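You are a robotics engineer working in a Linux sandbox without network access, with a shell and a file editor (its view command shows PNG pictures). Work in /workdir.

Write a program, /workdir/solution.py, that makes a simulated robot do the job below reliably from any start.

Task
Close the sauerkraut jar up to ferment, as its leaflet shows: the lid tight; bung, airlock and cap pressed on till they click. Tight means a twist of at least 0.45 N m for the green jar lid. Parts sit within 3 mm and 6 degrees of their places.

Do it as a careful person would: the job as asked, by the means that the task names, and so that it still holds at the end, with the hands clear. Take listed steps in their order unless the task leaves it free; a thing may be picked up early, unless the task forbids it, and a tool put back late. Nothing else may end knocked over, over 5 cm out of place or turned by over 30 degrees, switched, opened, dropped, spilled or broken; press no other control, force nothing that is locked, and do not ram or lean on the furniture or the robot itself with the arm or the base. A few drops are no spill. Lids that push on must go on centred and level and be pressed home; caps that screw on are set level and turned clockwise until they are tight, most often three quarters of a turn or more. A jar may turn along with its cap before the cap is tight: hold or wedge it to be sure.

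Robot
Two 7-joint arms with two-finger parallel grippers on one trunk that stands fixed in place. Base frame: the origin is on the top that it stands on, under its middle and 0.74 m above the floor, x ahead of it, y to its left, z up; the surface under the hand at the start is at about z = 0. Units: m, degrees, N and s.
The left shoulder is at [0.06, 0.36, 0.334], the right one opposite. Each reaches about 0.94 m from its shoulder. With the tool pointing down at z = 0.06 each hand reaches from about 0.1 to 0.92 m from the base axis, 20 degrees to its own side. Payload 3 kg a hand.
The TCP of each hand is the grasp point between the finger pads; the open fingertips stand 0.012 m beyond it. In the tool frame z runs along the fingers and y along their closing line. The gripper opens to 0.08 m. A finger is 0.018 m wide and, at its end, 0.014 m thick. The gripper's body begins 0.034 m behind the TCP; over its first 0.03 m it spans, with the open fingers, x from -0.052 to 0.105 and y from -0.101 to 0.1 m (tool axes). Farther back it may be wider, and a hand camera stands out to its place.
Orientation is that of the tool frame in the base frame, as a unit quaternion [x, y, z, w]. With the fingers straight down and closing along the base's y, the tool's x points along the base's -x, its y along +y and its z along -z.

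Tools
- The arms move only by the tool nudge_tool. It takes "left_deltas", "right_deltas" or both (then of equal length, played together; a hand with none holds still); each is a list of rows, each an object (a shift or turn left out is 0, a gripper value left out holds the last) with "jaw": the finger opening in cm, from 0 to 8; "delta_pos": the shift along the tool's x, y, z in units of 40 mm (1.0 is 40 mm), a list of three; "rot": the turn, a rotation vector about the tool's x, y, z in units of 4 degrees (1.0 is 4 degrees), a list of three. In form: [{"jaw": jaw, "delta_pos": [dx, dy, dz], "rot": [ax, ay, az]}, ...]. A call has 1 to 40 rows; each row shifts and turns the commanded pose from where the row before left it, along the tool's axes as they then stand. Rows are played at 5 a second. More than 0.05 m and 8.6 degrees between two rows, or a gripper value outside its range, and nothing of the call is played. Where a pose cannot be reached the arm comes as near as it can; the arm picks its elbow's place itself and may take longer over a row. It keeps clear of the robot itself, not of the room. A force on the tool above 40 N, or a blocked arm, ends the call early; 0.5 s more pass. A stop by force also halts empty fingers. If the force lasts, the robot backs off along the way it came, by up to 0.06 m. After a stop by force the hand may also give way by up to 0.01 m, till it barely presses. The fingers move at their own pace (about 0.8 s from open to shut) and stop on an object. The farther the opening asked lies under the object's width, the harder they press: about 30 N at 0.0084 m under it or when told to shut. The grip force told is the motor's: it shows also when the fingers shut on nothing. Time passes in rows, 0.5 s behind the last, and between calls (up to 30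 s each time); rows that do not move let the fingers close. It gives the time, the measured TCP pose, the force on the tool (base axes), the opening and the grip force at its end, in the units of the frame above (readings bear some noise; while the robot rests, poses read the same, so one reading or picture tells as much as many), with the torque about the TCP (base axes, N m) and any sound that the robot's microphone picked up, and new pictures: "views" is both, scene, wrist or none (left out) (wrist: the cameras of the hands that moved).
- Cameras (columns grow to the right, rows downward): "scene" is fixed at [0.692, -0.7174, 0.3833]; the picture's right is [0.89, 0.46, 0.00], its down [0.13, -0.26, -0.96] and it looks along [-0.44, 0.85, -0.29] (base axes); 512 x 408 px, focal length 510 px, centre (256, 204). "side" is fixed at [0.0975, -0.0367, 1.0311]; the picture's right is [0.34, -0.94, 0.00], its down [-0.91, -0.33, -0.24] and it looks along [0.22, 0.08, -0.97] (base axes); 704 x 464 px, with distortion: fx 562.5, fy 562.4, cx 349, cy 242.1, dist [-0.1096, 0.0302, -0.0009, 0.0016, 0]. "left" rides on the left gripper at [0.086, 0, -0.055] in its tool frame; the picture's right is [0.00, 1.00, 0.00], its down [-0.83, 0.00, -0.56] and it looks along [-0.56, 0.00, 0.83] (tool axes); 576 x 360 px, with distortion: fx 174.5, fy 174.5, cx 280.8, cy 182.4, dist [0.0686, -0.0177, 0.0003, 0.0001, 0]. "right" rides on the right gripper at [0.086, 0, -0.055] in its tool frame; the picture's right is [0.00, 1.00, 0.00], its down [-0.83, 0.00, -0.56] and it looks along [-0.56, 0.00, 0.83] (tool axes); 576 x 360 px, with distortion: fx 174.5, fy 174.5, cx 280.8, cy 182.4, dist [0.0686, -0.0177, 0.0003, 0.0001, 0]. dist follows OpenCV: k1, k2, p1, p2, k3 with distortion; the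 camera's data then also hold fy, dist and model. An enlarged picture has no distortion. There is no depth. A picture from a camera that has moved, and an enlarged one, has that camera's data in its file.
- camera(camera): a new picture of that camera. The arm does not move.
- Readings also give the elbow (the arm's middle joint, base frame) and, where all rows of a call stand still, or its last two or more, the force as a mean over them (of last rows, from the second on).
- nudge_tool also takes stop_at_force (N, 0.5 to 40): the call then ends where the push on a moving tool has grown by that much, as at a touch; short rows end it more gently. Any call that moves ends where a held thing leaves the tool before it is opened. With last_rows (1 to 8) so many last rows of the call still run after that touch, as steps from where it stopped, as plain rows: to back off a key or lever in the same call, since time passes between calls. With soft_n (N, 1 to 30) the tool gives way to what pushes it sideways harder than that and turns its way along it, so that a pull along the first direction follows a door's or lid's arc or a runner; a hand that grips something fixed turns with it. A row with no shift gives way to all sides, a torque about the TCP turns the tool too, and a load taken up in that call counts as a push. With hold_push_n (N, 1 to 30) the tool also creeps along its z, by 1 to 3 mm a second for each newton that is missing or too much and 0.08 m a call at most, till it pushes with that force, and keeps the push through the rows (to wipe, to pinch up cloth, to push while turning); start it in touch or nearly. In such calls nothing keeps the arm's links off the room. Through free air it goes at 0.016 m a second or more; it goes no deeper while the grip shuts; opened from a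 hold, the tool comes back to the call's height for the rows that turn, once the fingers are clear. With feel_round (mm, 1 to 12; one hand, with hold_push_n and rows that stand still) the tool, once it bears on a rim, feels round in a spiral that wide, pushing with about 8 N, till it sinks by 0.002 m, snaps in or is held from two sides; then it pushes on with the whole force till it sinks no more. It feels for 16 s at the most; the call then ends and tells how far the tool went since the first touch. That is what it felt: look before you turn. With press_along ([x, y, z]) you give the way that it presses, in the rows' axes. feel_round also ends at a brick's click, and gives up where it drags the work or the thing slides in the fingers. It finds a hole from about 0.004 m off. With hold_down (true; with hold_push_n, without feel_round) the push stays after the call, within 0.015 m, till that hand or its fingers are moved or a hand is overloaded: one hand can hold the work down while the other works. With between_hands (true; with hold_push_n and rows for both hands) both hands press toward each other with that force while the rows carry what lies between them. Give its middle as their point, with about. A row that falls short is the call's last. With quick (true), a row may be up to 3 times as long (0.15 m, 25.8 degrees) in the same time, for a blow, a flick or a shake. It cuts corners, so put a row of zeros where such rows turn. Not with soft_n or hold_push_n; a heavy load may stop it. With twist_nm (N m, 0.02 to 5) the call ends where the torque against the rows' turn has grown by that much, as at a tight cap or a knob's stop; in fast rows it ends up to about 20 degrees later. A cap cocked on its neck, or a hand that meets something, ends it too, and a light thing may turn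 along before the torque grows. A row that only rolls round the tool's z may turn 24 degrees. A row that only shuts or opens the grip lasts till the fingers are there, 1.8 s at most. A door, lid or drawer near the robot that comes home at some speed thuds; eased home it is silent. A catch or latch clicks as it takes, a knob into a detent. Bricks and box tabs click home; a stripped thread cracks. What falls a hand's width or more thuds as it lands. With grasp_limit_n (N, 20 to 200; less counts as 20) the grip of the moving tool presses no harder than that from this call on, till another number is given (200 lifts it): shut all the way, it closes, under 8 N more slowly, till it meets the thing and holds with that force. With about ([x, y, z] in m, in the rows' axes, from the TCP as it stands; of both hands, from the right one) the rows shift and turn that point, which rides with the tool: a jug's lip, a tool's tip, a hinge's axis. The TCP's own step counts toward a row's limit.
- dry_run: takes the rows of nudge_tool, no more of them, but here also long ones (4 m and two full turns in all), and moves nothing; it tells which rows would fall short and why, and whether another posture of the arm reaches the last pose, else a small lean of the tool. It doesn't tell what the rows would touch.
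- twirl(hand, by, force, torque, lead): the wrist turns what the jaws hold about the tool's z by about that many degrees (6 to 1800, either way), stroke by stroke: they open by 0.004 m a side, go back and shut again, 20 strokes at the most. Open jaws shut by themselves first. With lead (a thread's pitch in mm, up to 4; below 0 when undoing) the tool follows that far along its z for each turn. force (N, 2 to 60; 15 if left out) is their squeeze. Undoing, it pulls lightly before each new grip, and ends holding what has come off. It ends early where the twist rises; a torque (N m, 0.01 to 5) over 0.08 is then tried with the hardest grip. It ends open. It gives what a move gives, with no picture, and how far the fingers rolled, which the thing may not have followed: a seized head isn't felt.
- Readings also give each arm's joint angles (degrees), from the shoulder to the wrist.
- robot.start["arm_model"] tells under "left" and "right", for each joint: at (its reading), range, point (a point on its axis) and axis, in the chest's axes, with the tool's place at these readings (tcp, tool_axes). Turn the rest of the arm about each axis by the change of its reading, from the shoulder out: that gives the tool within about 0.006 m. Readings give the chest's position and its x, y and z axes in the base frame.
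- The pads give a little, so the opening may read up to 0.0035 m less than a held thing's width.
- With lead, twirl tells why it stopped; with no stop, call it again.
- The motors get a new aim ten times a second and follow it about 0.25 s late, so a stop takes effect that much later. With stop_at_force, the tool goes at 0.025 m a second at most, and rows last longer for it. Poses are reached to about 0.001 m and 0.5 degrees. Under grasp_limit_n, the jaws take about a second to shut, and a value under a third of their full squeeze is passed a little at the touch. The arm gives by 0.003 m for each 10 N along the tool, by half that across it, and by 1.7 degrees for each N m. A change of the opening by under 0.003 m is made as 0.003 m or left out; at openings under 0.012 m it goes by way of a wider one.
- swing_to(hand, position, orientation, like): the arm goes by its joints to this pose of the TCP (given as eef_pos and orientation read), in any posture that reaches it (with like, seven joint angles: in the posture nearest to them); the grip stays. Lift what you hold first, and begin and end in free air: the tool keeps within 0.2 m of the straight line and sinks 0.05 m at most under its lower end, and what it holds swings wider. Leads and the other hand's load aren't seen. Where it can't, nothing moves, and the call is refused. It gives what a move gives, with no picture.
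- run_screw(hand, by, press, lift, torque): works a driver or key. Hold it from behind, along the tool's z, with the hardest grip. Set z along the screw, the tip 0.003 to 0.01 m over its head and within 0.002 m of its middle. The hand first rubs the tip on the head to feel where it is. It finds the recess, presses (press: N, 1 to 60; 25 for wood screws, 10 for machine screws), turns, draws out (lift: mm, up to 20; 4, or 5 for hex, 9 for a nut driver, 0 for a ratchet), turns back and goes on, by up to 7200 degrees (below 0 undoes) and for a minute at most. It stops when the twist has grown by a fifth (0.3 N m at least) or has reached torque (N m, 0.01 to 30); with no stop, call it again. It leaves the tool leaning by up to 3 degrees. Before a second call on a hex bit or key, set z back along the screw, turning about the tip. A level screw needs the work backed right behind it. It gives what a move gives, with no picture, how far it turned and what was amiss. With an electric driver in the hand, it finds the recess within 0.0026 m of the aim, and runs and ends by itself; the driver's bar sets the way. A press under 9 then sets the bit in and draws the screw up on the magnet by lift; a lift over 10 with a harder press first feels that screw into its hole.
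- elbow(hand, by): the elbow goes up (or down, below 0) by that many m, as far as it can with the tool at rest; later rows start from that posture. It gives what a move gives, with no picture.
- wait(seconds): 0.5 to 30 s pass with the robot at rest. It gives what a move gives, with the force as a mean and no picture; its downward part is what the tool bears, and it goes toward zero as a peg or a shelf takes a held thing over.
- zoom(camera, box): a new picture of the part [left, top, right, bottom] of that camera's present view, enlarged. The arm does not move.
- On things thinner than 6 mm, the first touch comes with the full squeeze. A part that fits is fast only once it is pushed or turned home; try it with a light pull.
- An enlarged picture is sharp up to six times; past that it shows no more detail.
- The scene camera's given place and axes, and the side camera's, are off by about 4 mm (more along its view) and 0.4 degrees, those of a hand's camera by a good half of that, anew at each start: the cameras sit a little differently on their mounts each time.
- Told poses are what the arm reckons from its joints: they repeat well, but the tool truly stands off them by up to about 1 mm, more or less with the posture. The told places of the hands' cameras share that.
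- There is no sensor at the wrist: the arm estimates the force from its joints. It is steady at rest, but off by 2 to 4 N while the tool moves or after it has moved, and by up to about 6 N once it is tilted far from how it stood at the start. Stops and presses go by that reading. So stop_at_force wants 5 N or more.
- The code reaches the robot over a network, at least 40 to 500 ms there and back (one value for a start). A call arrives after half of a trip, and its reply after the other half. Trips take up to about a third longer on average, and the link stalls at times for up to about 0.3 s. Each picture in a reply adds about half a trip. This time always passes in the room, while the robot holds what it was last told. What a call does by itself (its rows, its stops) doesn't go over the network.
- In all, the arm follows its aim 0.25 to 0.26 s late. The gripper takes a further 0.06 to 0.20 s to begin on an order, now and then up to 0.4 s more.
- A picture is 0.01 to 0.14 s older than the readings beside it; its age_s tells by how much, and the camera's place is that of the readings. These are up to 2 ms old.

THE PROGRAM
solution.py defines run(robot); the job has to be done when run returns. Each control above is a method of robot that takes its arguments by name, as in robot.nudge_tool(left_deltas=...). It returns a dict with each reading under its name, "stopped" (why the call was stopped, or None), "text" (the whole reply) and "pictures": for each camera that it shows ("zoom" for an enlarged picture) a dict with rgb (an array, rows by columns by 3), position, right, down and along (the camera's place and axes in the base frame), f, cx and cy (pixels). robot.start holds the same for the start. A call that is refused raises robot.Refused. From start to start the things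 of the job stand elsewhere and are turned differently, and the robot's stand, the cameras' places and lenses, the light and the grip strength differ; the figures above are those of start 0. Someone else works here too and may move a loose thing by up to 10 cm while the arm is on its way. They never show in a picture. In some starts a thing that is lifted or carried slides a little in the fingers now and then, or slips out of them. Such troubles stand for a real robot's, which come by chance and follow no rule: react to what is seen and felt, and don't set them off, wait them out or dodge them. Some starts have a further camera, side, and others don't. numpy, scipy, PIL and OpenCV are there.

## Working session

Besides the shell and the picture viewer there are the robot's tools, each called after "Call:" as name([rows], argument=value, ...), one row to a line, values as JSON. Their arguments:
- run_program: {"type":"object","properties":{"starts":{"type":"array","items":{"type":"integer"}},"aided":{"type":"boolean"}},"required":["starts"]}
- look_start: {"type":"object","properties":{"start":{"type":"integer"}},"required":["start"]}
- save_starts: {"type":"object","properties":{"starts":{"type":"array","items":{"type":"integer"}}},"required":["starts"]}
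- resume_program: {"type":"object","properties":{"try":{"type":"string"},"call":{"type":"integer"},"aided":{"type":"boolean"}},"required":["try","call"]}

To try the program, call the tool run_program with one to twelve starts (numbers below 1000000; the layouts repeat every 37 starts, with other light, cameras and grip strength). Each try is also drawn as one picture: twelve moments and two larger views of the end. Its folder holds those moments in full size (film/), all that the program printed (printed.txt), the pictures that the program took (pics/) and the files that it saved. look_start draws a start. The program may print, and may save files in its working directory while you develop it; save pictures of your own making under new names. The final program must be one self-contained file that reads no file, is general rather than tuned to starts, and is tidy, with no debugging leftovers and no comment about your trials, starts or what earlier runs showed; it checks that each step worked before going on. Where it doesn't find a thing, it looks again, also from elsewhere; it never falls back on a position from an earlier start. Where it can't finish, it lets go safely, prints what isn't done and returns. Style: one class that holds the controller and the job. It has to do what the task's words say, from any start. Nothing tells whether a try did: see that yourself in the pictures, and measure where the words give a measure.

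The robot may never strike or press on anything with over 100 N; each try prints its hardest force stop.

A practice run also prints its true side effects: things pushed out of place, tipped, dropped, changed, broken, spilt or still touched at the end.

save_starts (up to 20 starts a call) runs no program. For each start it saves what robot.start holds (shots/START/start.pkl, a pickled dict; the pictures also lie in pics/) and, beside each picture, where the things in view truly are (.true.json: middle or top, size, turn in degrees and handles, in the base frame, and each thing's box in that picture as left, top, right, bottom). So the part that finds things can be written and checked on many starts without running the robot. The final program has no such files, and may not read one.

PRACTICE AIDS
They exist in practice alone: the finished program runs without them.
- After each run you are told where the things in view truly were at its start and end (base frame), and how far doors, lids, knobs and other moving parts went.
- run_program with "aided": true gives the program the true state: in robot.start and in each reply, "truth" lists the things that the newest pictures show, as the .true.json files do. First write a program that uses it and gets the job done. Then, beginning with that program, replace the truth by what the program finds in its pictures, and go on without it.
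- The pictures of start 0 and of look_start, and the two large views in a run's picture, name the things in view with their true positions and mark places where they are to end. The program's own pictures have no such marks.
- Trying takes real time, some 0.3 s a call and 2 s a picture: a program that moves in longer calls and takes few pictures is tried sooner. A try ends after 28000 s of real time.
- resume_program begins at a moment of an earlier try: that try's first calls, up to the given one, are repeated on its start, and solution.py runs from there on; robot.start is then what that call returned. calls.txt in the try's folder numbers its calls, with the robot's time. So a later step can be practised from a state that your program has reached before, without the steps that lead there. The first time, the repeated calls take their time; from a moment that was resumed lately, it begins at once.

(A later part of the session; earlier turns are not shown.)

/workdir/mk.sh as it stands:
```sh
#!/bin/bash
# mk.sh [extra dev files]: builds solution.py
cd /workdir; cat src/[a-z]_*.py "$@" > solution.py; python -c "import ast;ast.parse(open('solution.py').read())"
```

```bash
cd /workdir; sed -n 1,280p src/g_job.py
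```

```text
    # ----- Taking a part -----

    def seat(self, name, above=0):
        step = STEPS[name]
        return self.poses[step.host] @ shift(Z * (step.seat + above))

    def off_seat(self, name):
        """How far a part is beside its seat and above it, and how much it leans."""
        pose = np.linalg.inv(self.seat(name)) @ self.placed()[name]
        return np.hypot(*pose[:2, 3]), pose[2, 3], angle_between(pose[:3, 2], Z)

    def stack_top(self):
        return max(self.poses[name][2, 3] + SHAPES[name].height for name in self.stack)

    def clear_height(self, name):
        """How far over its seat a part just clears the jar and all that is on it."""
        return self.stack_top() + 0.004 - self.seat(name)[2, 3]

    def ways_to_hold(self, name, pose, grips, opening):
        """The tool poses of grips all round a part's axis, and what their lack of room costs."""
        heading = np.degrees(np.arctan2(pose[1, 2], pose[0, 2]))
        frame = shift(pose[:3, 3]) @ turn(Z, heading) @ turn(Y, angle_between(pose[:3, 2], Z))
        tools = frame @ SPINS @ grips[:, None]
        spheres = hand_spheres(opening)
        room = (tools[..., 2, :3] @ spheres[:, :3].T + tools[..., 2, 3:] - spheres[:, 3]).min(-1)
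        free = (room > 0) & (tools[..., 2, 2] < 0.1)
        room[~free] = -1
        room[free] = self.hand_room(tools[free], opening, (name,))
        return tools, np.where(room > 0.0003, 0.002 / (np.abs(room) + 0.001), np.inf)

    def grip_options(self, name, pose, goal):
        """For each hold, tilt and hand, the grip that has most room at a pose and at a goal."""
        reach = {hand: 16 * np.sum((pose[:3, 3] - SHOULDER[hand]) ** 2) for hand in HANDS}
        for width, grips, tilts, costs in grips_on(name):
            puts, put_costs = self.ways_to_hold(name, goal, grips, width + 0.005)
            put_costs = np.maximum(put_costs, self.ways_to_hold(name, goal, grips, width)[1])
            for play, extra in ((0.012, 0), (0.005, 0.7)):
                opening = min(width + play, 0.08)
                takes, take_costs = self.ways_to_hold(name, pose, grips, opening)
                totals = costs + extra + take_costs.min(1) + put_costs.min(1) / 3
                for tilt in np.unique(tilts[np.isfinite(totals)]):
                    best = np.where(tilts == tilt, totals, np.inf).argmin()
                    for hand in HANDS:
                        yield SimpleNamespace(
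                            hand=hand, width=width, opening=opening,
                            rank=totals[best] + reach[hand], cost=costs[best] + extra + reach[hand],
                            takes=takes[best], take_costs=take_costs[best],
                            puts=puts[best], put_costs=put_costs[best] / 3)

    def choose_grip(self, name, pose, goal, rise):
        """The best grip with which a hand can take a part and bring it down to a goal, or None."""
        choices = []
        for grip in sorted(self.grip_options(name, pose, goal), key=lambda option: option.rank):
            if len(choices) == 8 or any(choice.cost < grip.rank + 2 for choice in choices):
                break
            ways_in = np.stack([shift(0.07 * way_out(grip.takes)) @ grip.takes, grip.takes], 1)
            ways_down = shift([Z * rise, Z * 0]) @ grip.puts[:, None]
            try:
                taking, spin, grip.joints = self.best_posture(
                    grip.hand, ways_in, grip.take_costs, PARKED)
                putting, _, _ = self.best_posture(grip.hand, ways_down, grip.put_costs, PARKED)
            except self.Trouble:
                continue
            grip.cost += taking + putting
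            grip.pose = np.linalg.inv(pose) @ grip.takes[spin]
            choices.append(grip)
        return min(choices, key=lambda choice: choice.cost, default=None)

    def seating_grip(self, name, pose):
        loose = STEPS[name].loose
        return self.choose_grip(name, pose, self.seat(name, loose),
                                self.clear_height(name) + 0.025 - loose)

    def take(self, name, grip, tries):
        """Looks at a part once more, grips it and lifts it, for so many tries at its seat."""
        hand = grip.hand
        self.park(OTHER[hand])
        if self.hand_room(arm_frames(hand, grip.joints)[0, 7], 0.08) < 0.012:
            self.set_jaws(hand, grip.opening)
        self.swing(hand, grip.joints)
        pose = self.look_at(hand, name, [self.poses[name]], (3, 3, 2, 3, 3, 3))
        if pose is None:
            raise self.Trouble(f'the {name} is not where it was')
        self.note(name, pose)
        tool = pose @ grip.pose
        if self.hand_room(tool, grip.opening, (name,)) < -0.002:
            raise self.Trouble(f'there is no room for the fingers at the {name}')
        self.set_jaws(hand, grip.opening)
        self.glide(hand, shift(0.035 * way_out(tool)) @ tool, 0.004, stop_at_force=7)
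        if self.glide(hand, tool, 0.004, stop_at_force=7):
            self.glide(hand, tool, 0.002, stop_at_force=7)
        if np.linalg.norm(self.tool(hand)[:3, 3] - tool[:3, 3]) > 0.003:
            raise self.Trouble(f'the fingers met something on their way to the {name}')
        self.set_jaws(hand, 0, STEPS[name].grip)
        if not self.holds(hand, grip.width):
            self.set_jaws(hand, grip.opening)
            raise self.Trouble(f'the fingers did not close on the {name}')
        self.hand = hand
        self.load = SimpleNamespace(hand=hand, name=name, pose=np.linalg.inv(grip.pose),
                                    width=grip.width, tries_left=tries)
        del self.poses[name]
        self.lift(hand, 0.07)

    def free_rests(self, name):
        """Poses at which a part can be let go just over open table, to stand or to lie.

        One that stands on its head need only be turned till it falls onto its side."""
        shape, now = SHAPES[name], self.placed()[name]
        x, y = grid(np.arange(0.3, 0.53, 0.02), np.arange(-0.42, 0.47, 0.02))
        spots = np.c_[x, y, 0 * x + BOARD / 2]
        room = np.min([distance(SHAPES[other], local(pose, spots))
                       for other, pose in self.poses.items() if other != name], 0)
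        merits = np.minimum(room, 0.11) - np.linalg.norm(spots - now[:3, 3], axis=1) / 8
        merits[room < shape.reach + 0.01] = -np.inf
        ways = list(SPINS[::3] @ turn(Y, 105 if now[2, 2] < -0.9 else 90))
        ways += [np.eye(4)] * int(shape.rests[0][0] < 1)
        for _ in range(3):
            spot = spots[merits.argmax()]
            if np.isfinite(merits.max()):
                for pose in shift(spot) @ ways @ shift(-shape.middle):
                    yield shift(Z * (DROP - underside(name, pose))) @ pose
            merits[np.linalg.norm(spots - spot, axis=1) < 0.09] = -np.inf

    def lay_anew(self, name):
        """Lays a part elsewhere, so that it can be gripped the way that its seat needs."""
        plans = []
        for rest in self.free_rests(name):
            first = self.choose_grip(name, self.poses[name], rest, 0.05)
            second = first and self.seating_grip(name, shift(Z * -DROP) @ rest)
            if second:
                plans.append((first.cost + second.cost, first, rest))
        if not plans:
            return self.drag(name)
        plans.sort(key=lambda plan: plan[0])
        self.take(name, plans[0][1], 0)
        self.put_down([rest for _, _, rest in plans])

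    def drag(self, name):
        """Draws a part out to where a grip gets at it, with the shut fingertips on its top."""
        shape, pose = SHAPES[name], self.poses[name]
        if self.choose_grip(name, pose, pose, 0.05):
            raise self.Trouble(f'the {name} cannot be brought to its seat')
        moves = shift(np.vstack(ring([0.02, 0.04], 0, 8)))
        grips = [self.choose_grip(name, move @ pose, move @ pose, 0.05) for move in moves]
        if not any(grips):
            raise self.Trouble(f'the {name} cannot be gripped as it lies')
        best = np.argmin([grip.cost if grip else np.inf for grip in grips])
        hand, way = grips[best].hand, unit(moves[best, :3, 3])
        top = middle_of(name, pose) - 0.011 * way
        top[2] = carry(pose, ring(*shape.profile.T))[..., 2].max() + 0.012
        tools = shift(top) @ np.vstack(SPINS @ POINTING_DOWN @ turn(Y, [0, 15, -15])[:, None])
        room = self.hand_room(tools, 0, (name,))
        costs = np.where(room > 0.002, 0.01 / np.abs(room) + 90 * (1 + tools[:, 2, 2]), np.inf)
        self.park(OTHER[hand])
        self.set_jaws(hand, 0.004)
        _, index, joints = self.best_posture(hand, shift([Z * 0.05, Z * 0]) @ tools[:, None], costs)
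        self.swing(hand, joints)
        self.glide(hand, shift(Z * 0.006) @ tools[index], 0.004, stop_at_force=7)
        self.glide(hand, shift(Z * -0.006) @ tools[index], 0.001, stop_at_force=5)
        self.glide(hand, shift(0.036 * way - 0.0015 * Z) @ self.tool(hand), 0.002, stop_at_force=15)
        self.poses[name] = shift(0.025 * way) @ pose
        self.glide(hand, shift(Z * 0.006) @ self.tool(hand), 0.001)
        self.lift(hand, 0.05)
        self.set_jaws(hand, 0.08)

    def pick(self, name):
        for _ in range(4):
            self.inspect(name)
            grip = self.seating_grip(name, self.poses[name])
            if grip:
                if grip.pose[2, 0] > BLIND:
                    self.hover(grip.hand)
                    self.check_host(grip.hand, STEPS[name].host)
                return self.take(name, grip, 3)
            self.lay_anew(name)
        raise self.Trouble(f'the {name} does not stay as it is laid')

    # ----- Putting it on -----

    def holding(self, goal):
        """The tool pose, turned as little as can be, that puts the load's axis on a goal's."""
        tool = self.tool(self.load.hand)
        held = tool @ self.load.pose
        return shift(goal[:3, 3]) @ swivel(held[:3, 2], goal[:3, 2]) @ shift(-held[:3, 3]) @ tool

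    def carry_over(self, goal, rise):
        """Brings the load to that far above a goal, in a posture from which it can go down."""
        hand, name = self.load.hand, self.load.name
        grip, opening = np.linalg.inv(self.load.pose), self.load.width + 0.005
        tools, costs = self.ways_to_hold(name, shift(Z * 0.004) @ goal, grip[None], opening)
        tracks = shift([Z * (rise - 0.004), Z * -0.004]) @ tools[0, :, None]
        self.swing(hand, self.best_posture(hand, tracks, costs[0])[2])

    def check_load(self):
        """Measures how the part sits between the fingers; it may have slid or swung in them."""
        hand, name = self.load.hand, self.load.name
        tool = self.tool(hand)
        squash = (self.opening(hand) + 0.0013) / self.load.width if name == 'bung' else 1
        frame = tool @ np.diag([1, squash, 1, 1])
        drop, swing = grid(np.arange(0, 0.018, 0.0035), (0, -12, 12))
        slides = shift(np.outer(drop, -tool[2, :3] * [1, 0, 1])) @ turn(Y, swing)
        pose = self.look_at(hand, name, frame @ slides @ self.load.pose, (3, 1, 3, 2, 8, 2), 0.5)
        if pose is None:
            raise self.Trouble(f'the {name} does not sit right in the fingers')
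        self.load.pose = (np.linalg.inv(tool) @ pose @ np.linalg.inv(frame @ self.load.pose)
                          @ tool @ self.load.pose)

    def check_host(self, hand, host):
        """Measures the thing that a part goes on; looks for the jar if it has been moved."""
        lean = 2 if host == 'body' else 0.3
        pose = self.look_at(hand, host, [self.poses[host]], (5, 5, 1.5, lean, lean, lean))
        if pose is None:
            self.shunned[hand].append(self.joints(hand))
            self.find_again([other for other in self.stack if SHAPES[other].radius > 0.03][-1])
            raise self.Trouble('the jar is not where it was')
        self.note(host, pose)

    def set_on(self, name):
        """Lines the load up over its seat, lowers it and lets it go.

        A push fit is lowered till it rests on its seat. Any other part is let go a hair above,
        since a bump would make what lies in the jar slide."""
        hand, step, clear = self.load.hand, STEPS[name], self.clear_height(name)
        lowest = -0.004 if step.press_jaws else step.loose + 0.0018
        self.carry_over(self.seat(name, step.loose), clear + 0.025 - step.loose)
        for offset in [0 * X, 0 * X, *ring(0.0013, 0, 4)[:, 0]]:
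            self.check_load()
            if np.linalg.inv(self.load.pose)[2, 0] < BLIND + 0.1:
                self.check_host(hand, step.host)
            for _ in range(2):
                if self.glide(hand, self.holding(shift(offset) @ self.seat(name, clear)), 0.004,
                              stop_at_force=7) and self.off_seat(name)[1] > clear + 0.002:
                    raise self.Trouble(f'the {name} met something over the jar')
            touched = self.glide(hand, self.holding(shift(offset) @ self.seat(name, lowest)),
                                 0.0018, stop_at_force=6)
            if step.press_jaws and not touched:
                raise self.Trouble(f'the {name} finds no seat')
            if not touched or self.off_seat(name)[1] < step.loose + 0.0028:
                self.stack.append(name)
                return self.let_go()
            self.glide(hand, self.holding(self.seat(name, clear + 0.025)), 0.006)
        raise self.Trouble(f'the {name} does not go down to its seat')

    def put_down(self, rests=None):
        """Lays the load on the table, at the first of the rests that the arm can bring it to."""
        hand, name = self.load.hand, self.load.name
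        held = self.placed()[name]
        for rest in rests or sorted(self.free_rests(name),
                                    key=lambda rest: angle_between(rest[:3, 2], held[:3, 2])):
            try:
                self.carry_over(rest, 0.05)
            except self.Trouble:
                if not self.load or self.reading['stopped']:
                    raise
                continue
            tool = self.holding(rest)
            depth = min(DROP + 0.002, self.hand_room(tool, self.load.width + 0.007) - 0.001)
            self.glide(hand, shift(Z * -depth) @ tool, 0.002, stop_at_force=6)
            self.let_go()
            self.poses[name][2, 3] -= underside(name, self.poses[name])
            return
        raise self.Trouble(f'there is no place to lay the {name} down')

    def let_go(self):
        hand, name = self.load.hand, self.load.name
        self.poses[name], width = self.placed()[name], self.load.width
        self.load = None
        self.set_jaws(hand, width + 0.007)
        self.lift(hand, 0.06)
        self.set_jaws(hand, 0.08)

    # ----- Pressing it home -----

    def upright(self, hand, point):
        """The tool pose at a point, pointing down and rolled as it is now."""
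        tool = self.tool(hand)
        return shift(point) @ swivel(tool[:3, 2], -Z) @ shift(-tool[:3, 3]) @ tool

    def posture_over(self, hand, point):
```

```bash
cd /workdir; sed -n 280,530p src/g_job.py; cat sm lg
```

```text
    def posture_over(self, hand, point):
        """A posture, with the hand pointing down, from which it can come down to a point."""
        tracks = shift([point + Z * 0.055, point]) @ (SPINS @ POINTING_DOWN)[:, None]
        return self.best_posture(hand, tracks, np.zeros(len(tracks)))[2]

    def hover(self, hand):
        """Brings a hand, pointing down, over the jar and all that is on it."""
        top, tool = np.array([*self.poses['jar'][:2, 3], self.stack_top()]), self.tool(hand)
        if tool[2, 2] < -0.99 and np.linalg.norm(tool[:3, 3] - top - Z * 0.055) < 0.05:
            self.glide(hand, self.upright(hand, top + Z * 0.055))
        else:
            self.park(OTHER[hand])
            self.swing(hand, self.posture_over(hand, top))

    def seen_on_seat(self, hand, name):
        """Measures a part on the jar and its host, if need be from several sides."""
        self.hover(hand)
        roll = 60 * np.sign(self.roll_left(hand).sum())
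        base = 'lid' if 'bung' in self.stack else 'jar'
        for _ in range(3):
            self.check_host(hand, STEPS[name].host if name == 'bell' else base)
            guesses = [self.seat(name, above) for above in (0, STEPS[name].loose)]
            slack = (4, 4, 0.5, 4, 4, 4) if name == 'bell' else (3, 3, 3, 4, 4, 4)
            pose = self.look_at(hand, name, guesses + [self.poses[name]], slack)
            if pose is not None:
                self.poses[name] = pose
                return True
            self.roll(hand, roll)
        return False

    def sits_well(self, hand, name):
        """Whether a part that has been set on is where it has to be, or can be pressed there."""
        if not self.seen_on_seat(hand, name):
            return False
        beside, above, lean = self.off_seat(name)
        if name == 'bell':
            return above < 0.005
        if STEPS[name].press_jaws:
            return beside < 0.004 and lean < 15 and above < STEPS[name].loose + 0.004
        if name == 'lid':
            return beside < 0.0025 and lean < 6 and above < 0.01
        return beside < 0.005 and lean < 5 and above < 0.003

    def press(self, hand, name):
        """Presses a part home with both fingertips on its top."""
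        top = top_of(name, self.poses[name]) + 0.012 * Z
        self.set_jaws(hand, STEPS[name].press_jaws)
        self.glide(hand, self.upright(hand, top + 0.004 * Z), 0.008, stop_at_force=8)
        self.glide(hand, self.upright(hand, top - 0.003 * Z), 0.001)
        self.bear_on(hand, 27 if name == 'seal' else 35)
        foot = self.tool(hand)[2, 3] - 0.012 - SHAPES[name].height
        self.glide(hand, shift(Z * 0.012) @ self.tool(hand), 0.003)
        self.lift(hand, 0.04)
        self.set_jaws(hand, 0.08)
        if not self.clicked and (name != 'seal' or foot > self.seat(name)[2, 3] + 0.002):
            raise self.Trouble(f'the {name} does not go home')

    def shove(self, hand, name, middle, off):
        """Shoves a part in the jar to the middle by closing the fingers loosely round it."""
        width, (x, y, _) = STEPS[name].holds[0, 1], off @ self.tool(hand)[:3, :3]
        roll, (back, ahead) = np.degrees(np.arctan2(y, x)) % 180 - 90, self.roll_left(hand)
        self.roll(hand, roll + 180 * (roll < back) - 180 * (roll > ahead))
        self.set_jaws(hand, width + 0.011)
        for height in (0.025, 0.003, 0.003):
            self.glide(hand, self.upright(hand, middle + height * Z), 0.004, stop_at_force=7)
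        self.set_jaws(hand, width + 0.0004)
        self.set_jaws(hand, width + 0.008)

    def draw_bell(self, hand, middle, off):
        """Draws the bell toward the middle of the tube that it hangs on, with one fingertip."""
        off = off * min(1, 0.004 / np.linalg.norm(off))
        fingertip = self.tool(hand)[:3, :3] @ [0, self.opening(hand) / 2 + 0.007, 0.012]
        touch = middle + off / 2 - fingertip
        self.glide(hand, self.upright(hand, touch + 0.03 * Z))
        self.glide(hand, self.upright(hand, touch + 0.014 * Z), 0.004, stop_at_force=7)
        self.glide(hand, self.upright(hand, touch - 0.002 * Z), 0.0012, stop_at_force=5)
        if self.tool(hand)[2, 3] < touch[2] + 0.003:
            self.glide(hand, shift(Z * -0.001) @ self.tool(hand))
            self.glide(hand, shift(-off) @ self.tool(hand), 0.001)
        self.glide(hand, shift(Z * 0.015) @ self.tool(hand), 0.002)

    def centre(self, hand, name):
        """Brings a part that lies loose on its seat to the middle."""
        for limit in np.linspace(0.0018 if name == 'bell' else 0.0012, 0.0026, 5):
            middle = top_of(name, self.seat(name))
            off = (top_of(name, self.poses[name]) - middle) * [1, 1, 0]
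            if np.linalg.norm(off) < limit:
                return
            if name == 'bell':
                self.draw_bell(hand, middle, off)
            else:
                self.shove(hand, name, middle, off)
            self.lift(hand, 0.04)
            self.set_jaws(hand, 0.08)
            if not self.seen_on_seat(hand, name):
                break
        raise self.Trouble(f'the {name} does not stay in the middle')

    # ----- The lid -----

    def roll(self, hand, degrees, lead=0):
        """Rolls the tool about its z, going down by lead a turn; tells how far it rolled."""
        halfway, count = self.tool(hand) @ turn(Z, degrees / 2), int(abs(degrees) / 12) + 1
        step = degrees / count
        row = {'rot': [0, 0, step / 4], 'delta_pos': [0, 0, lead * step / 360 / 0.04]}
        self.play(hand, [row] * count)
        return degrees / 2 + turn_of(np.linalg.inv(halfway) @ self.tool(hand))[2]

    def roll_left(self, hand):
        """How far the wrist can still turn counter-clockwise and clockwise."""
        return np.sort((ROLL_RANGE - self.joints(hand)[6]) * JOINT_SIGN[hand][6])

    def grip_lid(self, hand, stroke):
        """Takes the lid by its knob, with the wrist turned back for a stroke of so many degrees.

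        The fingertips stand on the lid, so that no push can make them slip. The arm takes up a
        fresh posture for each stroke, since the elbow wanders as the wrist rolls."""
        knob, width = self.poses['lid'][:3, 3] + KNOB * Z, STEPS['lid'].holds[0, 1]
        joints = self.posture_over(hand, knob + 0.005 * Z)
        joints[6] = np.clip(EASY_POSTURE[6] - JOINT_SIGN[hand][6] * stroke / 2, *ROLL_RANGE)
        self.swing(hand, joints)
        self.set_jaws(hand, width + 0.009)
        self.glide(hand, self.upright(hand, knob + 0.025 * Z))
        self.glide(hand, self.upright(hand, knob + 0.003 * Z), 0.004, stop_at_force=7)
        self.glide(hand, self.upright(hand, knob), 0.001, stop_at_force=9)
        self.set_jaws(hand, 0)
        if not self.holds(hand, width):
            raise self.Trouble('the fingers did not close on the lid')

    def leave_lid(self, hand):
        """Lets the lid go and looks how high it stands."""
        self.glide(hand, shift(Z * self.force(hand)[2] * 0.00025) @ self.tool(hand), 0.003)
        self.poses['lid'] = self.seat('lid', PITCH * self.thread_left / 360)
        self.note('lid', shift([*self.tool(hand)[:2, 3], self.poses['lid'][2, 3]]))
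        self.set_jaws(hand, 0.08)
        self.lift(hand, 0.05)
        if not self.seen_on_seat(hand, 'lid'):
            raise self.Trouble('the lid is not on the jar')
        return self.off_seat('lid')[1]

    def run_down(self, hand, push):
        """Turns the held lid down its thread, as far as the wrist goes; tells if it is at the end.

        The push keeps the jar from rocking, and from turning along on the table."""
        self.bear_on(hand, push)
        stroke = min(self.thread_left, self.roll_left(hand)[1])
        if stroke > 2:
            self.thread_left -= self.roll(hand, stroke, PITCH)
        return self.thread_left < 4 and not self.reading['stopped']

    def twist_tight(self, hand, push):
        """Turns the held lid on in small steps; tells whether the twist is surely enough.

        The push is doubled once the twist rises. Single readings of the twist are rough, so
        the fewer there are, the more their mean has to pass what is needed."""
        twists = []
        for _ in range(40):
            load = (2 * push, 0.8) if twists else (push, 2)
            if len(twists) == 14 or self.roll_left(hand)[1] < -4 or self.lean_on(hand, *load):
                break
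            twists.append(self.twist(hand))
            if np.mean(twists[-3:]) < TIGHT / 2:
                twists = []
            if any(np.mean(twists[-count:]) > TIGHT + 0.3 / np.sqrt(count)
                   for count in range(2, len(twists) + 1)):
                return True
        return False

    def screw_on(self, hand):
        for push in (12, 13, 13, 14, 15, 15):
            self.grip_lid(hand, self.thread_left + 90)
            tight = self.run_down(hand, push - 1) and self.twist_tight(hand, push)
            height = self.leave_lid(hand)
            if tight and height < 0.002:
                return
            self.thread_left = np.clip(self.thread_left, *np.maximum(
                (height + np.array([-0.002, 0.003])) / PITCH * 360, 0))
        raise self.Trouble('the lid does not get tight')

    # ----- The job -----

    def add(self, name):
        """Does what is still to do for a part, whether it is loose, in the hand or on its seat."""
        if name not in self.stack:
            if self.load and not self.load.tries_left:
                self.put_down()
            if not self.load:
                self.pick(name)
            self.load.tries_left -= 1
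            self.clicked, self.thread_left = False, THREAD
            self.set_on(name)
        if not self.sits_well(self.hand, name) and not self.clicked and self.thread_left >= THREAD:
            self.stack.remove(name)
            raise self.Trouble(f'the {name} does not sit right')
        if name == 'lid':
            self.screw_on(self.hand)
        elif STEPS[name].press_jaws:
            self.press(self.hand, name)
        else:
            self.centre(self.hand, name)
        self.poses[name] = shift(self.seat(name)[:3, 3])

    def back_off(self):
        """After a mishap: lets go of all but the load, and lifts the hands clear."""
        for hand in HANDS:
            empty = not self.load or self.load.hand != hand
            self.shunned[hand].append(self.joints(hand))
            if empty and self.reading[f'{hand}_grip_force'] > 3:
                self.set_jaws(hand, self.opening(hand) + 0.008)
            if self.travel_room(hand, self.joints(hand)[None])[0] < 0.015:
                self.lift(hand, 0.07)
            if empty and self.opening(hand) < 0.075:
                self.set_jaws(hand, 0.08)

    def persist(self, tries, action, *arguments):
        """Tries an action several times; gives None once it has worked, else what went wrong."""
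        self.shunned, mishap = {hand: [] for hand in HANDS}, None
        for _ in range(tries):
            try:
                if mishap:
                    self.back_off()
                return action(*arguments)
            except (self.Trouble, self.robot.Refused, ValueError, cv2.error) as trouble:
                mishap = trouble
        return mishap

    def withdraw(self):
        """Lays down what is still held and takes both hands away."""
        if self.load:
            self.put_down()
        for hand in HANDS:
            self.park(hand)

    def run(self):
        to_do = list(STEPS)
        mishap = self.persist(2, self.survey)
        while to_do and not mishap:
            mishap = self.persist(12, self.add, to_do[0])
            to_do = to_do[not mishap:]
        if mishap:
            print(f'Not done: {", ".join(to_do)}; {mishap}.')
            self.persist(2, self.back_off)
        if self.persist(4, self.withdraw):
            print('The hands could not be taken away.')


def run(robot):
    Fermenter(robot).run()
#!/bin/bash
# sm RUN : short summary of each start of a run
for d in /workdir/runs/$1_*; do echo "## $(basename $d)"; grep -E "TROUBLE|refused|MOVED|PEEK|TWIST|FINAL|LAY|centred|passed its limit|left the|Error|run down False" $d/log.txt | sed 's/nudge_tool//' | cut -c1-${2:-210}; done
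#!/bin/bash
# lg [run prefix] : prints a log compactly
d=$(ls -d /workdir/runs/${1:-}* | tail -1); [ -d /workdir/runs/$1 ] && d=/workdir/runs/$1; echo $d; grep -v ' search ' $d/log.txt | sed 's/nudge_tool//; s/.press_along[^]]*]//; s/ hand): the force on the tool changed.*mu[ch ]* / F /; s/(left\|(right//; s/ \[\] / /' | cut -c1-${2:-250}
```

```bash
cd /workdir; ./sm 079 260 | head -90; cat dev/log.py | head -150
```

```text
## 079_start38
[74 92] * centred guard [-0.3  1.   0.4] true [0. 1.] 0
[187 259] * run down False 235 [-2.1  0.1 11.2]
[217 297] * TWIST True 7 37/12/3 27/16/0 40/22/3 47/22/2 60/24/1 72/24/1 82/23/2 z 139.1 jar 57 rel 357
[280 388] * TROUBLE Trouble('the body has slipped out of the fingers') 
[386 542] FINAL guard [ 0  1 97] t0 weight [ 0  0 98] t0 seal [  0  -1 117] t0 lid [  0   0 123] t0 bung [  0   0 142] t0 body [  0   0 172] t0 bell [ -1  -1 182] t0 cap [  0   0 207] t0
## 079_start40
[165 216] * run down False 233 [-0.3  4.5 16.5]
[196 255] * TWIST True 6 6/12/1 16/12/0 47/15/1 60/18/2 64/20/0 74/23/1 z 139.3 jar 160 rel 18
[220 294]    refused swing_to right [  6.4   7.7  33.3 144.3  67.2   7.3 -50.1] it found no way there; nothing moved
[358 489] FINAL guard [ 0  0 97] t0 weight [ 0 -1 98] t0 seal [  0   0 117] t0 lid [  0   0 123] t0 bung [  0   0 141] t0 body [  0   0 172] t0 bell [  1   0 182] t0 cap [  0   0 207] t0
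## 079_start41
[79 111] * centred guard [0.3 0.2 0.1] true [0. 1.] 0
[197 295] * run down False 236 [-1.7  0.9 15.1]
[228 339] * TWIST True 8 13/13/3 16/12/3 44/13/3 45/13/0 58/19/1 63/21/2 59/24/2 81/23/2 z 139.2 jar 121 rel 65
[320 479] * LAY ANEW bell
[334 538] !! MOVED bell [0.38, -0.421, 0.02] 89 -> [0.373, -0.417, 0.01] 89
[374 602] * centred bell [-0.4 -0.7 -0.2] true [-1. -1.] 0
[389 630]    refused swing_to right [ 68.3  -4.2  12.9 152.1 106.2   3.3 -51.4] it found no way there; nothing moved
[424 677] FINAL guard [ 0  0 97] t0 weight [-1  0 98] t0 seal [  0  -1 117] t0 lid [  0   0 123] t0 bung [  0   0 141] t0 body [  0   0 172] t0 bell [ -1  -1 182] t0 cap [  0   0 207] t0
## 079_start42
[100 140] * centred weight [0.1 0.9 0.7] true [0. 1.] 0
[178 252] * run down False 235 [-1.1 -0.2 15.6]
[206 292] * TWIST True 5 18/14/1 39/11/0 57/20/3 65/19/1 70/21/1 z 139.9 jar -92 rel 187
[254 365] * LAY ANEW body
[266 418] !! MOVED body [0.39, -0.413, 0.026] 90 -> [0.383, -0.422, 0.018] 89
[321 510] * TROUBLE Trouble('the bell has slipped out of the fingers') 
[322 510] !! MOVED bell [0.43, -0.301, 0.014] 82 -> [0.43, -0.295, 0.01] 89
[337 539] * TROUBLE Trouble('the bell has slipped out of the fingers') 
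[348 552] * LAY ANEW bell
[359 604] !! MOVED bell [0.379, -0.381, 0.018] 92 -> [0.366, -0.389, 0.011] 90
[427 711] FINAL guard [ 0  0 97] t0 weight [ 0  1 98] t0 seal [  0  -1 117] t0 lid [  0   0 124] t0 bung [  0   0 141] t0 body [  0   0 172] t0 bell [  0   0 182] t0 cap [  0   0 207] t0
## 079_start43
[101 136] * centred weight [-0.1 -0.2  0.9] true [0. 0.] 0
[183 252] * run down False 232 [-1.6  5.7 16. ]
[214 293] * TWIST True 7 8/15/4 12/14/3 42/12/1 52/16/1 59/21/1 72/21/1 81/25/0 z 139.1 jar 57 rel 357
[380 538] FINAL guard [ 0  0 97] t0 weight [ 0  0 98] t0 seal [  0  -1 117] t0 lid [  0   0 123] t0 bung [  0   0 141] t0 body [  0   0 172] t0 bell [  0   0 182] t0 cap [  0   0 207] t0
## 079_start46
[102 148] * centred weight [-0.3  0.3  0.7] true [0. 0.] 0
[182 266] * run down False 236 [-3.1  4.2 14.7]
[212 308] * TWIST True 8 12/12/4 38/12/4 47/16/2 51/19/3 50/22/1 75/24/1 51/24/3 77/23/1 z 139.0 jar 177 rel 118
[308 458] * LAY ANEW bell
[325 526] !! MOVED bell [0.399, -0.338, 0.02] 90 -> [0.389, -0.332, 0.01] 89
[392 634] FINAL guard [ 2  0 97] t0 weight [ 2 -1 98] t0 seal [  1   0 117] t0 lid [  0   0 123] t0 bung [  0   0 141] t0 body [  0   0 172] t0 bell [  1  -1 182] t0 cap [  0   0 207] t0
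## 079_start47
[165 228] * run down False 234 [-2.1  2.9 14.3]
[197 268] * TWIST True 8 3/12/4 23/13/3 25/19/4 26/21/1 47/23/1 71/27/2 61/23/1 72/26/1 z 139.1 jar 120 rel 69
[262 363]    refused swing_to right [ -9.4   7.2  30.7 148.9 110.   22.8 -50.2] it found no way there; nothing moved
[358 494] FINAL guard [ 0  0 97] t0 weight [ 1  0 98] t0 seal [  0   0 117] t0 lid [  0   0 123] t0 bung [  0   0 141] t0 body [  0   0 172] t0 bell [  0   1 182] t0 cap [  0   0 207] t0
## 079_start49
[93 137] !! MOVED seal [0.467, 0.471, 0.012] 8 -> [0.519, 0.51, 0.006] 0
[95 142] * TROUBLE Trouble('the seal is not where it was') 
[181 266] * run down False 235 [-2.1  0.5 14.6]
[214 312] * TWIST True 10 4/12/0 19/12/2 -1/12/1 18/12/0 27/12/1 22/17/3 29/22/3 45/21/2 69/24/2 65/24/2 z 139.1 jar 178 rel 244
[265 392] * LAY ANEW body
[386 622] FINAL guard [ 1 -1 97] t0 weight [ 1 -1 98] t0 seal [  1  -1 117] t0 lid [  0   0 123] t0 bung [  0   0 141] t0 body [  1  -1 172] t0 bell [  1   0 182] t0 cap [  1  -1 207] t0
## 079_start51
[47 73]    refused swing_to left [ 30.   -4.4 -17.5 157.9 -52.4  12.6 -55.8] it found no way there; nothing moved
[188 304] * run down False 236 [-3.6 -0.8 14.4]
[224 358] * TWIST True 13 11/18/2 15/16/2 26/15/1 30/18/0 15/20/1 27/24/4 23/23/1 19/19/3 28/18/1 36/20/2 62/20/2 103/25/1 z 139.5 jar 106 rel 46
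[388 649] FINAL guard [ 2 -1 97] t0 weight [ 2 -1 98] t0 seal [  1   0 117] t0 lid [  0   0 123] t0 bung [  0   0 141] t0 body [  0   0 172] t0 bell [  0  -1 182] t0 cap [  0   0 207] t0
## 079_start52
[168 222] * run down False 234 [ 0.9 -2.3 11.6]
[201 264] * TWIST True 8 11/13/2 21/14/1 48/13/2 56/16/3 56/20/1 72/22/2 53/23/1 78/26/1 z 139.2 jar 89 rel 34
[326 445]    refused swing_to right [  8.   -1.4  43.7 145.1  81.   -2.9 -56.2] it found no way there; nothing moved
[358 486] FINAL guard [ 1  0 97] t0 weight [ 1 -1 98] t0 seal [  0   0 117] t0 lid [  0   0 123] t0 bung [  0   0 141] t0 body [  1   0 172] t0 bell [  0   1 182] t0 cap [  1   0 207] t0
## 079_start54
[74 94] * centred guard [-0.1  0.2  0.2] true [0. 0.] 0
[178 236] * run down False 236 [ 2.3  1.1 11.7]
[208 276] * TWIST True 5 12/11/7 37/12/4 55/16/4 64/22/3 76/21/1 z 139.1 jar 94 rel 58
[359 497] FINAL guard [ 0  0 97] t0 weight [-1  0 98] t0 seal [ -1  -1 117] t0 lid [  0   0 123] t0 bung [  0   0 141] t0 body [  0   0 172] t0 bell [  0   0 182] t0 cap [  0   0 207] t0
## 079_start55
[174 237] * run down False 235 [-2.7  1.6 12.4]
[200 273]     left {} stopped in row 2 (left hand): the force on the tool passed its limit a [] F [ 1.6  2.2 -1. ] T [0.15, 0.15, -0.08] at [239.5  52.8 139.3]
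[201 273] * TWIST False 4 1/11/4 25/11/4 49/18/2 59/20/4 z 139.3 jar 83 rel 342
[229 302] * TWIST True 9 38/9/1 36/18/4 50/20/2 57/23/3 63/22/1 36/24/0 76/24/1 41/25/2 84/26/2 z 139.1 jar 77 rel 342
[252 339] !! MOVED body [0.361, -0.133, 0.027] 90 -> [0.364, -0.13, 0.027] 91
[252 341]    refused swing_to right [ 20.6   3.7  40.  149.6  87.3   2.2 -41.7] it found no way there; nothing moved
[363 498]    refused swing_to right [  7.3   6.8  54.8 147.2  96.8  -3.7 -62. ] it found no way there; nothing moved
[397 540] FINAL guard [ 0  0 97] t0 weight [ 0  0 98] t0 seal [  0  -1 117] t0 lid [  0   0 123] t0 bung [  0   0 142] t0 body [  0   0 172] t0 bell [ -1   0 182] t0 cap [  0   0 207] t0


# ---------------- development wrapper ----------------
import pickle,time,sys,traceback
NAMES={'jar':'sauerkraut jar','guard':'cabbage guard','weight':'stoneware weight','seal':'jar seal','lid':'green jar lid','bung':'rubber bung','body':'airlock body','bell':'airlock bell','cap':'airlock cap','large board':'jar parts board','small board':'airlock board','leaflet':'fermenting jar leaflet'}
np.set_printoptions(precision=1,suppress=True,linewidth=200)
class Proxy:
    def __init__(p,robot): p.r=robot; p.n=0; p.start=robot.start; p.Refused=robot.Refused; p.truth={}; p.off=np.zeros(2); p.note(robot.start)
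    def note(p,r):
        for t in r.get('truth') or []:
            o=p.truth.get(t['name']); p.truth[t['name']]=t
            if o and np.linalg.norm(np.subtract(o['centre'],t['centre']))>0.004 and 's' in p.__dict__:
                k=[k for k in NAMES if NAMES[k]==t['name']][0]
                if not (p.s.load and p.s.load.name==k) and not (k in STEPS and o['centre'][2]>0.1): p.s.log('!! MOVED',k,o['centre'],o['tilt'],'->',t['centre'],t['tilt'])
        if 's' in p.__dict__ and 'guard' in p.s.stack and r.get('truth') and NAMES['guard'] in p.truth:
            o=np.round(np.subtract(p.truth[NAMES['guard']]['centre'],p.truth[NAMES['jar']]['centre'])[:2]*1000)
            if np.abs(o-p.off).max()>1.5: p.off=o; p.s.log('!! GUARD',o)
    def __getattr__(p,k):
        def f(**a):
            try: r=getattr(p.r,k)(**a)
            except p.Refused as e: p.s.log('   refused',k,a.get('hand'),np.array(a.get('like',0)),str(e)[:130]); raise
            p.n+=1; p.note(r); return r
        return f
STATE=('hand','thread_left','clicked','camera','wood','poses','stack','load','unseen_height')
class Dev(Fermenter):
    def __init__(s,robot):
        Fermenter.__init__(s,Proxy(robot)); s.nv=0; s.troubles=[]; s.g=open('swings.txt','w'); s.robot.s=s; s.f=open('log.txt','w')
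    def log(s,*a): print('[%d %.0f]'%(s.robot.n,s.reading['clock']),*a,file=s.f,flush=True)
    def mark(s,t): s.log('*',t)
    def state(s): return pickle.loads(pickle.dumps({k:getattr(s,k) for k in STATE}))
    def snap(s,tag):
        pickle.dump(dict(s.state(),reading={k:v for k,v in s.reading.items() if k!='pictures'},lens={h:{k:v for k,v in s.lens[h].items()} for h in HANDS}),open('s%03d_%s.pkl'%(s.robot.n,tag),'wb'))
    def call(s,control,**a):
        r=Fermenter.call(s,control,**a)
        if control=='swing_to': print(s.robot.n,a['hand'],np.array(a['like']),s.joints(a['hand']),file=s.g,flush=True)
        h=a.get('hand') or ('left' if 'left_deltas' in a else 'right')
        extra=[l[:260] for l in r['text'].split('\n') if l.strip() and not l.startswith(('clock','stops so far','head pan','left_','right_','chest','left joints','right joints','stopped'))]
        if r['stopped'] or extra or 'hold_push_n' in a: s.log('  ',control,h,{k:v for k,v in a.items() if 'deltas' not in k and k not in('position','orientation','like')},(r['stopped'] or '')[:70],extra,'F',s.force(h),'T',r[h+'_torque'],'at',s.tool(h)[:3,3]*1000,*((s.opening(h),r[h+'_grip_force']) if 'left the' in (r['stopped'] or '') else ()))
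        return r
    def view(s,hand,shot):
        v=Fermenter.view(s,hand,shot); v.n=s.nv
        v.d=dict(shot,hand=hand,tool=s.tool(hand),opening=s.opening(hand),joints={h:s.joints(h) for h in HANDS},truth=dict(s.robot.truth),state=s.state())
        pickle.dump(v.d,open('v%03d.pkl'%s.nv,'wb')); s.nv+=1
        return v
    def best_fit(s,view,name,guesses,slack):
        t0=time.process_time(); r=p,sup,fill=Fermenter.best_fit(s,view,name,guesses,slack); ok=sup>(sys._getframe(1).f_locals['enough'] or 0.72-fill/5)
        by=sys._getframe(2).f_code.co_name
        view.d.update(name=name,guesses=guesses,slack=slack,result=p if ok else None,by=by); pickle.dump(view.d,open('v%03d.pkl'%view.n,'wb'))
        c=carry(p,SHAPES[name].middle[None]*(0.5/0.65 if name=='body' else 1))[0]; t=s.robot.truth.get(NAMES.get(name))
        if SHAPES[name].table is None: c=p[:3,3]; t=t and dict(t,centre=[*t['centre'][:2],0])
        s.log('v%d'%view.n,by,name,'OK' if ok else 'NO','sup %.2f fill %.2f'%(sup,fill),'at',c*1000,'tilt %.1f'%angle_between(p[:3,2],Z),*(('err',(c-t['centre'])*1000,t['tilt']) if t else ()),'%.1fs'%(time.process_time()-t0))
        return r
    def take(s,name,grip,tries):
        s.snap('take_'+name); s.log('take',name,grip.hand,'tcp',grip.pose[:3,3]*1000,'tilt %d'%round(np.degrees(np.arctan2(-grip.pose[2,0],-grip.pose[2,2]))),'open',grip.opening,grip.joints)
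        Fermenter.take(s,name,grip,tries); s.log('held',s.opening(grip.hand),s.reading[grip.hand+'_grip_force'])
    def set_jaws(s,hand,o,*a):
        Fermenter.set_jaws(s,hand,o,*a)
        if o==0: s.log('  shut',s.opening(hand),s.reading[hand+'_grip_force'])
    def check_load(s):
        old=s.load.pose; Fermenter.check_load(s); m=SHAPES[s.load.name].middle[None]
        s.log('  in hand moved',(carry(s.load.pose,m)-carry(old,m))[0]*1000,turn_of(swivel(old[:3,2],s.load.pose[:3,2])))
    def let_go(s):
        s.log('* let go',np.array(s.off_seat(s.load.name))*[1000,1000,1]); Fermenter.let_go(s)
    def seen_on_seat(s,hand,name):
        r=Fermenter.seen_on_seat(s,hand,name); s.log('* off seat',name,r,np.array(s.off_seat(name))*[1000,1000,1]); return r
    def centre(s,hand,name):
        s.log('* centre',name,*s.bell(name)); n=s.robot.n; Fermenter.centre(s,hand,name)
        if n!=s.robot.n: s.log('* centred',name,*s.bell(name))
    def bell(s,k):
        T=s.robot.truth; h=SHAPES[k].height; o=(carry(s.poses[k],Z[None]*h)[0]-s.seat(k,h)[:3,3])*1000
        return (o,'true',np.subtract(T[NAMES[k]]['centre'],T[NAMES['body' if k=='bell' else 'jar']]['centre'])[:2]*1000,T[NAMES[k]]['tilt']) if T else (o,)
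    def run_down(s,hand,push):
        s.tw=[]; r=Fermenter.run_down(s,hand,push); s.log('* run down',r,round(s.thread_left),s.force(hand)); return r
    def screw_on(s,hand):
        Fermenter.screw_on(s,hand)
    def bear_on(s,hand,n):
        Fermenter.bear_on(s,hand,n)
        if sys._getframe(1).f_code.co_name=='press': k=s.stack[-1]; s.log('* press',s.force(hand),'%.1f'%(1000*(s.tool(hand)[2,3]-0.012-SHAPES[k].height-s.seat(k)[2,3])))
    def twist(s,hand):
        t=Fermenter.twist(s,hand); s.tw.append('%d/%d/%d'%(round(t*100),s.force(hand)[2],np.hypot(*s.force(hand)[:2]))); return t
    def yaws(s):
        if not s.robot.truth: return ''
        s.robot.camera(camera='scene'); T=s.robot.truth; return 'jar %d rel %d'%(T[NAMES['jar']]['yaw'],(T[NAMES['jar']]['yaw']-T[NAMES['lid']]['yaw'])%360)
    def grip_lid(s,hand,stroke):
        s.log('* grip lid',round(s.thread_left),s.yaws()); Fermenter.grip_lid(s,hand,stroke)
    def twist_tight(s,hand,push):
        s.tw=[]; r=Fermenter.twist_tight(s,hand,push); s.log('* TWIST',r,len(s.tw),' '.join(s.tw[-12:]),'z %.1f'%(s.tool(hand)[2,3]*1000),s.yaws()); return r
    def peek(s,hand):
        tool=s.tool(hand); top=s.poses['lid'][:3,3]+0.037*Z
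        s.glide(hand,shift(top+0.075*Z-s.eye(hand)[:3,3]+0.03*Z)@tool); s.glide(hand,shift(top+0.075*Z-s.eye(hand)[:3,3])@s.tool(hand),0.008)
        v=s.picture(hand,top-0.02*Z,0.014); g=s.poses['jar']@shift(Z*.08)
        lid,sup0=fit_edges(v,lambda p:s.edges(v,'lid',p),s.poses['lid'],Z*.03,np.array([.002,.002,.001,.2,.2,.2]),(14,7,3)); old=s.poses['lid']; s.poses['lid']=lid
        p,sup=max((fit_edges(v,lambda p:s.edges(v,'guard',p),shift(o)@g,Z*.033,np.array([.004,.004,.0005,.2,.2,.2]),(14,7,3)) for o in np.transpose(grid([-.002,0,.002],[-.002,0,.002],[0]))),key=lambda r:r[1].mean())
        s.poses['lid']=old; T=s.robot.truth
        s.log('* PEEK v%d'%v.n,(carry(p,Z[None]*.033)[0]-carry(lid,Z[None]*.03)[0])[:2]*1000,'%.2f %.2f'%(sup.mean(),sup0.mean()),T and np.subtract(T[NAMES['guard']]['centre'],T[NAMES['jar']]['centre'])[:2]*1000)
        s.lift(hand,0.03); s.glide(hand,tool)
    def lay_anew(s,name):
        s.log('* LAY ANEW',name); Fermenter.lay_anew(s,name)
    def drag(s,name):
        s.log('* LAY drag',name); Fermenter.drag(s,name)
    def add(s,name):
        s.snap('add_'+name); s.log('=== add',name)
        try: Fermenter.add(s,name)
        except Exception as e:
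            s.log('* TROUBLE',repr(e)[:200],'' if isinstance(e,s.Trouble) else traceback.format_exc()[-600:]); s.troubles.append(str(e)[:60]); raise
        final(s,[k for k in ('guard','weight',name) if k in s.stack],False)
def run(robot):
    s=Dev(robot)
    try: MAIN(s)
    except Exception as e:
        s.log(traceback.format_exc()[-500:]); s.snap('fail'); print('FAILED',repr(e))
    final(s); print(s.troubles)
def final(s,names=STEPS,pic=True):
    if not s.robot.truth: return
    if pic: s.robot.camera(camera='scene')
    T=s.robot.truth; j=np.array(T[NAMES['jar']]['centre'])
    s.log('FINAL' if pic else 'now',' '.join('%s %s t%d'%(k,np.int32(np.round((T[NAMES[k]]['centre']-j*[1,1,0])*1000)),T[NAMES[k]]['tilt']) for k in dict.fromkeys(names) if NAMES[k] in T))
def MAIN(s): s.run()
```

```bash
cd /workdir; ls runs/079_start42; ./lg 079_start42 220 | grep -n -i -E "lid|TWIST" | head -60
```

```text
calls.txt
film
film.png
log.txt
pics
printed.txt
s033_add_guard.pkl
s038_take_guard.pkl
s061_add_weight.pkl
s064_take_weight.pkl
s100_add_seal.pkl
s103_take_seal.pkl
s138_add_lid.pkl
s141_take_lid.pkl
s213_add_bung.pkl
s220_take_bung.pkl
s251_add_body.pkl
s254_take_body.pkl
s275_take_body.pkl
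s309_add_bell.pkl
s312_take_bell.pkl
s322_add_bell.pkl
s326_take_bell.pkl
s338_add_bell.pkl
s348_take_bell.pkl
s364_take_bell.pkl
s389_add_cap.pkl
s392_take_cap.pkl
solution.py
swings.txt
v000.pkl
v001.pkl
v002.pkl
v003.pkl
v004.pkl
v005.pkl
v006.pkl
v007.pkl
v008.pkl
v009.pkl
v010.pkl
v011.pkl
v012.pkl
v013.pkl
v014.pkl
v015.pkl
v016.pkl
v017.pkl
v018.pkl
v019.pkl
v020.pkl
v021.pkl
v022.pkl
v023.pkl
v024.pkl
v025.pkl
v026.pkl
v027.pkl
v028.pkl
v029.pkl
v030.pkl
v031.pkl
v032.pkl
v033.pkl
v034.pkl
v035.pkl
v036.pkl
v037.pkl
v038.pkl
v039.pkl
v040.pkl
v041.pkl
v042.pkl
v043.pkl
v044.pkl
v045.pkl
v046.pkl
v047.pkl
v048.pkl
v049.pkl
v050.pkl
v051.pkl
v052.pkl
v053.pkl
v054.pkl
v055.pkl
v056.pkl
v057.pkl
v058.pkl
v059.pkl
v060.pkl
v061.pkl
v062.pkl
v063.pkl
v064.pkl
v065.pkl
v066.pkl
v067.pkl
v068.pkl
v069.pkl
v070.pkl
v071.pkl
v072.pkl
v073.pkl
v074.pkl
v075.pkl
v076.pkl
v077.pkl
v078.pkl
v079.pkl
v080.pkl
v081.pkl
v082.pkl
v083.pkl
v084.pkl
v085.pkl
v086.pkl
v087.pkl
v088.pkl
52:[138 192] === add lid
53:[141 194] v44 inspect lid OK sup 0.95 fill 0.82 at [405.5 168.   28.1] tilt 0.1 err [ 0.5 -0.   0.1] 0 1.0s
54:[141 194] take lid left tcp [ 0.   0.  35.4] tilt 0 open 0.0592 [  -6.2    1.4   34.8  157.2   -2.3   21.7 -110. ]
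55:[144 200] v45 take lid OK sup 0.94 fill 0.76 at [405.3 168.   28.1] tilt 0.1 err [0.3 0.  0.1] 0 0.1s
58:[153 214] v46 check_load lid OK sup 0.91 fill 0.67 at [341.1  25.1 169.5] tilt 0.4 err [0.1 0.1 0.5] 1 0.4s
63:[164 226] v49 seen_on_seat lid OK sup 0.93 fill 0.80 at [341.5  25.1 131.4] tilt 0.1 err [0.5 0.1 0.4] 0 0.2s
64:[164 226] * off seat lid True [0.2 6.5 0.2]
65:[165 226] * grip lid 540 jar -91 rel 4
69:[185 258] v51 seen_on_seat lid OK sup 0.92 fill 0.81 at [342.   24.9 127.3] tilt 0.0 err [ 1.  -0.1  0.3] 0 0.2s
70:[185 258] * off seat lid True [0.  2.4 0.1]
71:[186 258] * grip lid 235 jar -91 rel 309
75:[206 292] * TWIST True 5 18/14/1 39/11/0 57/20/3 65/19/1 70/21/1 z 139.9 jar -92 rel 187
77:[213 298] v53 seen_on_seat lid OK sup 0.89 fill 0.77 at [342.1  25.2 124. ] tilt 0.1 err [0.1 0.2 0. ] 0 0.2s
78:[213 298] * off seat lid True [ 0.2 -0.5  0.3]
79:[213 298] now guard [ 0  0 97] t0 weight [ 0  1 98] t0 lid [  0   0 124] t0
88:[232 333] v57 check_host lid OK sup 0.87 fill 0.68 at [340.9  25.1 123.5] tilt 0.1 err [-1.1  0.1 -0.5] 0 0.1s
91:[241 347] v58 check_host lid OK sup 0.81 fill 0.63 at [341.1  25.  123.4] tilt 0.1 err [-0.9  0.  -0.6] 0 0.1s
116:[298 473] v66 check_host lid OK sup 0.82 fill 0.58 at [341.1  25.2 123.5] tilt 0.0 err [-0.9  0.2 -0.5] 0 0.1s
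171:[414 691] v87 check_host lid OK sup 0.82 fill 0.51 at [341.   25.  123.6] tilt 0.1 err [-1.   0.  -0.4] 0 0.1s
177:[427 711] FINAL guard [ 0  0 97] t0 weight [ 0  1 98] t0 seal [  0  -1 117] t0 lid [  0   0 124] t0 bung [  0   0 141] t0 body [  0   0 172] t0 bell [  0   0 182] t0 cap [  0   0 207] t0
```

```bash
cd /workdir; cat mkres.py; sed -n 195,215p runs/079_start42/calls.txt | cut -c1-200; cat runs/079_start42/printed.txt; ls runs | tail -5
```

```text
# mkres.py SNAPGLOB 'body of MAIN' : builds a resume program
import sys,glob,pickle,base64,zlib,os,numpy as np
f=glob.glob(sys.argv[1])[0]; d=pickle.load(open(f,'rb')); d.pop('reading')
d['lens']={h:d['lens'][h] for h in ('left','right')}
for h in d['lens']: d['lens'][h]['rgb']=d['lens'][h]['rgb'].shape
n=int(os.path.basename(f)[1:4])
open('dev/_res.py','w').write('''import base64,zlib
BLOB=%r
def run(robot):
    robot.start.setdefault('pictures',{})
    s=Dev(robot); s.__dict__.update(pickle.loads(zlib.decompress(base64.b64decode(BLOB))))
    for h in s.lens: s.lens[h]['rgb']=np.zeros(s.lens[h]['rgb'],np.uint8)
    s.robot.n=%d; s.settled=False
    try: MAIN(s)
    except Exception as e:
        s.log(traceback.format_exc()[-500:]); s.snap('fail'); print('FAILED',repr(e))
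    final(s)
def MAIN(s):
'''%(base64.b64encode(zlib.compress(pickle.dumps(d))),n)+''.join('    '+l+'\n' for l in sys.argv[2].split('\n')))
os.system('./mk.sh dev/log.py dev/_res.py'); print('resume',f.split('/')[1],n)
195 276.8 s nudge_tool
196 278.4 s nudge_tool
197 279.4 s nudge_tool
198 280.5 s nudge_tool
199 281.6 s nudge_tool
200 286.3 s nudge_tool
201 287.4 s nudge_tool
202 288.5 s nudge_tool
203 289.5 s nudge_tool
204 290.6 s nudge_tool
205 291.7 s nudge_tool
206 291.8 s camera
207 293.0 s nudge_tool
208 294.7 s nudge_tool
209 296.1 s nudge_tool
210 297.1 s nudge_tool
211 298.2 s wait
212 298.4 s zoom
213 298.8 s zoom
214 300.8 s swing_to
215 302.5 s swing_to
['the bell has slipped out of the fingers', 'the bell has slipped out of the fingers']
079_start49
079_start51
079_start52
079_start54
079_start55
```

```bash
cd /workdir; python mkres.py 'runs/079_start42/s138_add_lid.pkl' "print(s.yaws(), s.twist('left') if 0 else s.reading['left_torque'], s.force('left'))
for i in range(8):
    s.lean_on('left',24,0.8); print(s.reading['left_torque'][2], s.force('left'), s.yaws(), s.reading['text'].split(chr(10))[-2:][0][:100], s.reading['stopped'], s.joints('left')[6])
s.call('wait',seconds=1); print(s.reading['left_torque'])"; grep -n "def MAIN" -A6 solution.py | tail -8
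```

```text
resume 079_start42 138
1734-    s=Dev(robot); s.__dict__.update(pickle.loads(zlib.decompress(base64.b64decode(BLOB))))
1735-    for h in s.lens: s.lens[h]['rgb']=np.zeros(s.lens[h]['rgb'],np.uint8)
--
1741:def MAIN(s):
1742-    print(s.yaws(), s.twist('left') if 0 else s.reading['left_torque'], s.force('left'))
1743-    for i in range(8):
1744-        s.lean_on('left',24,0.8); print(s.reading['left_torque'][2], s.force('left'), s.yaws(), s.reading['text'].split(chr(10))[-2:][0][:100], s.reading['stopped'], s.joints('left')[6])
1745-    s.call('wait',seconds=1); print(s.reading['left_torque'])
```

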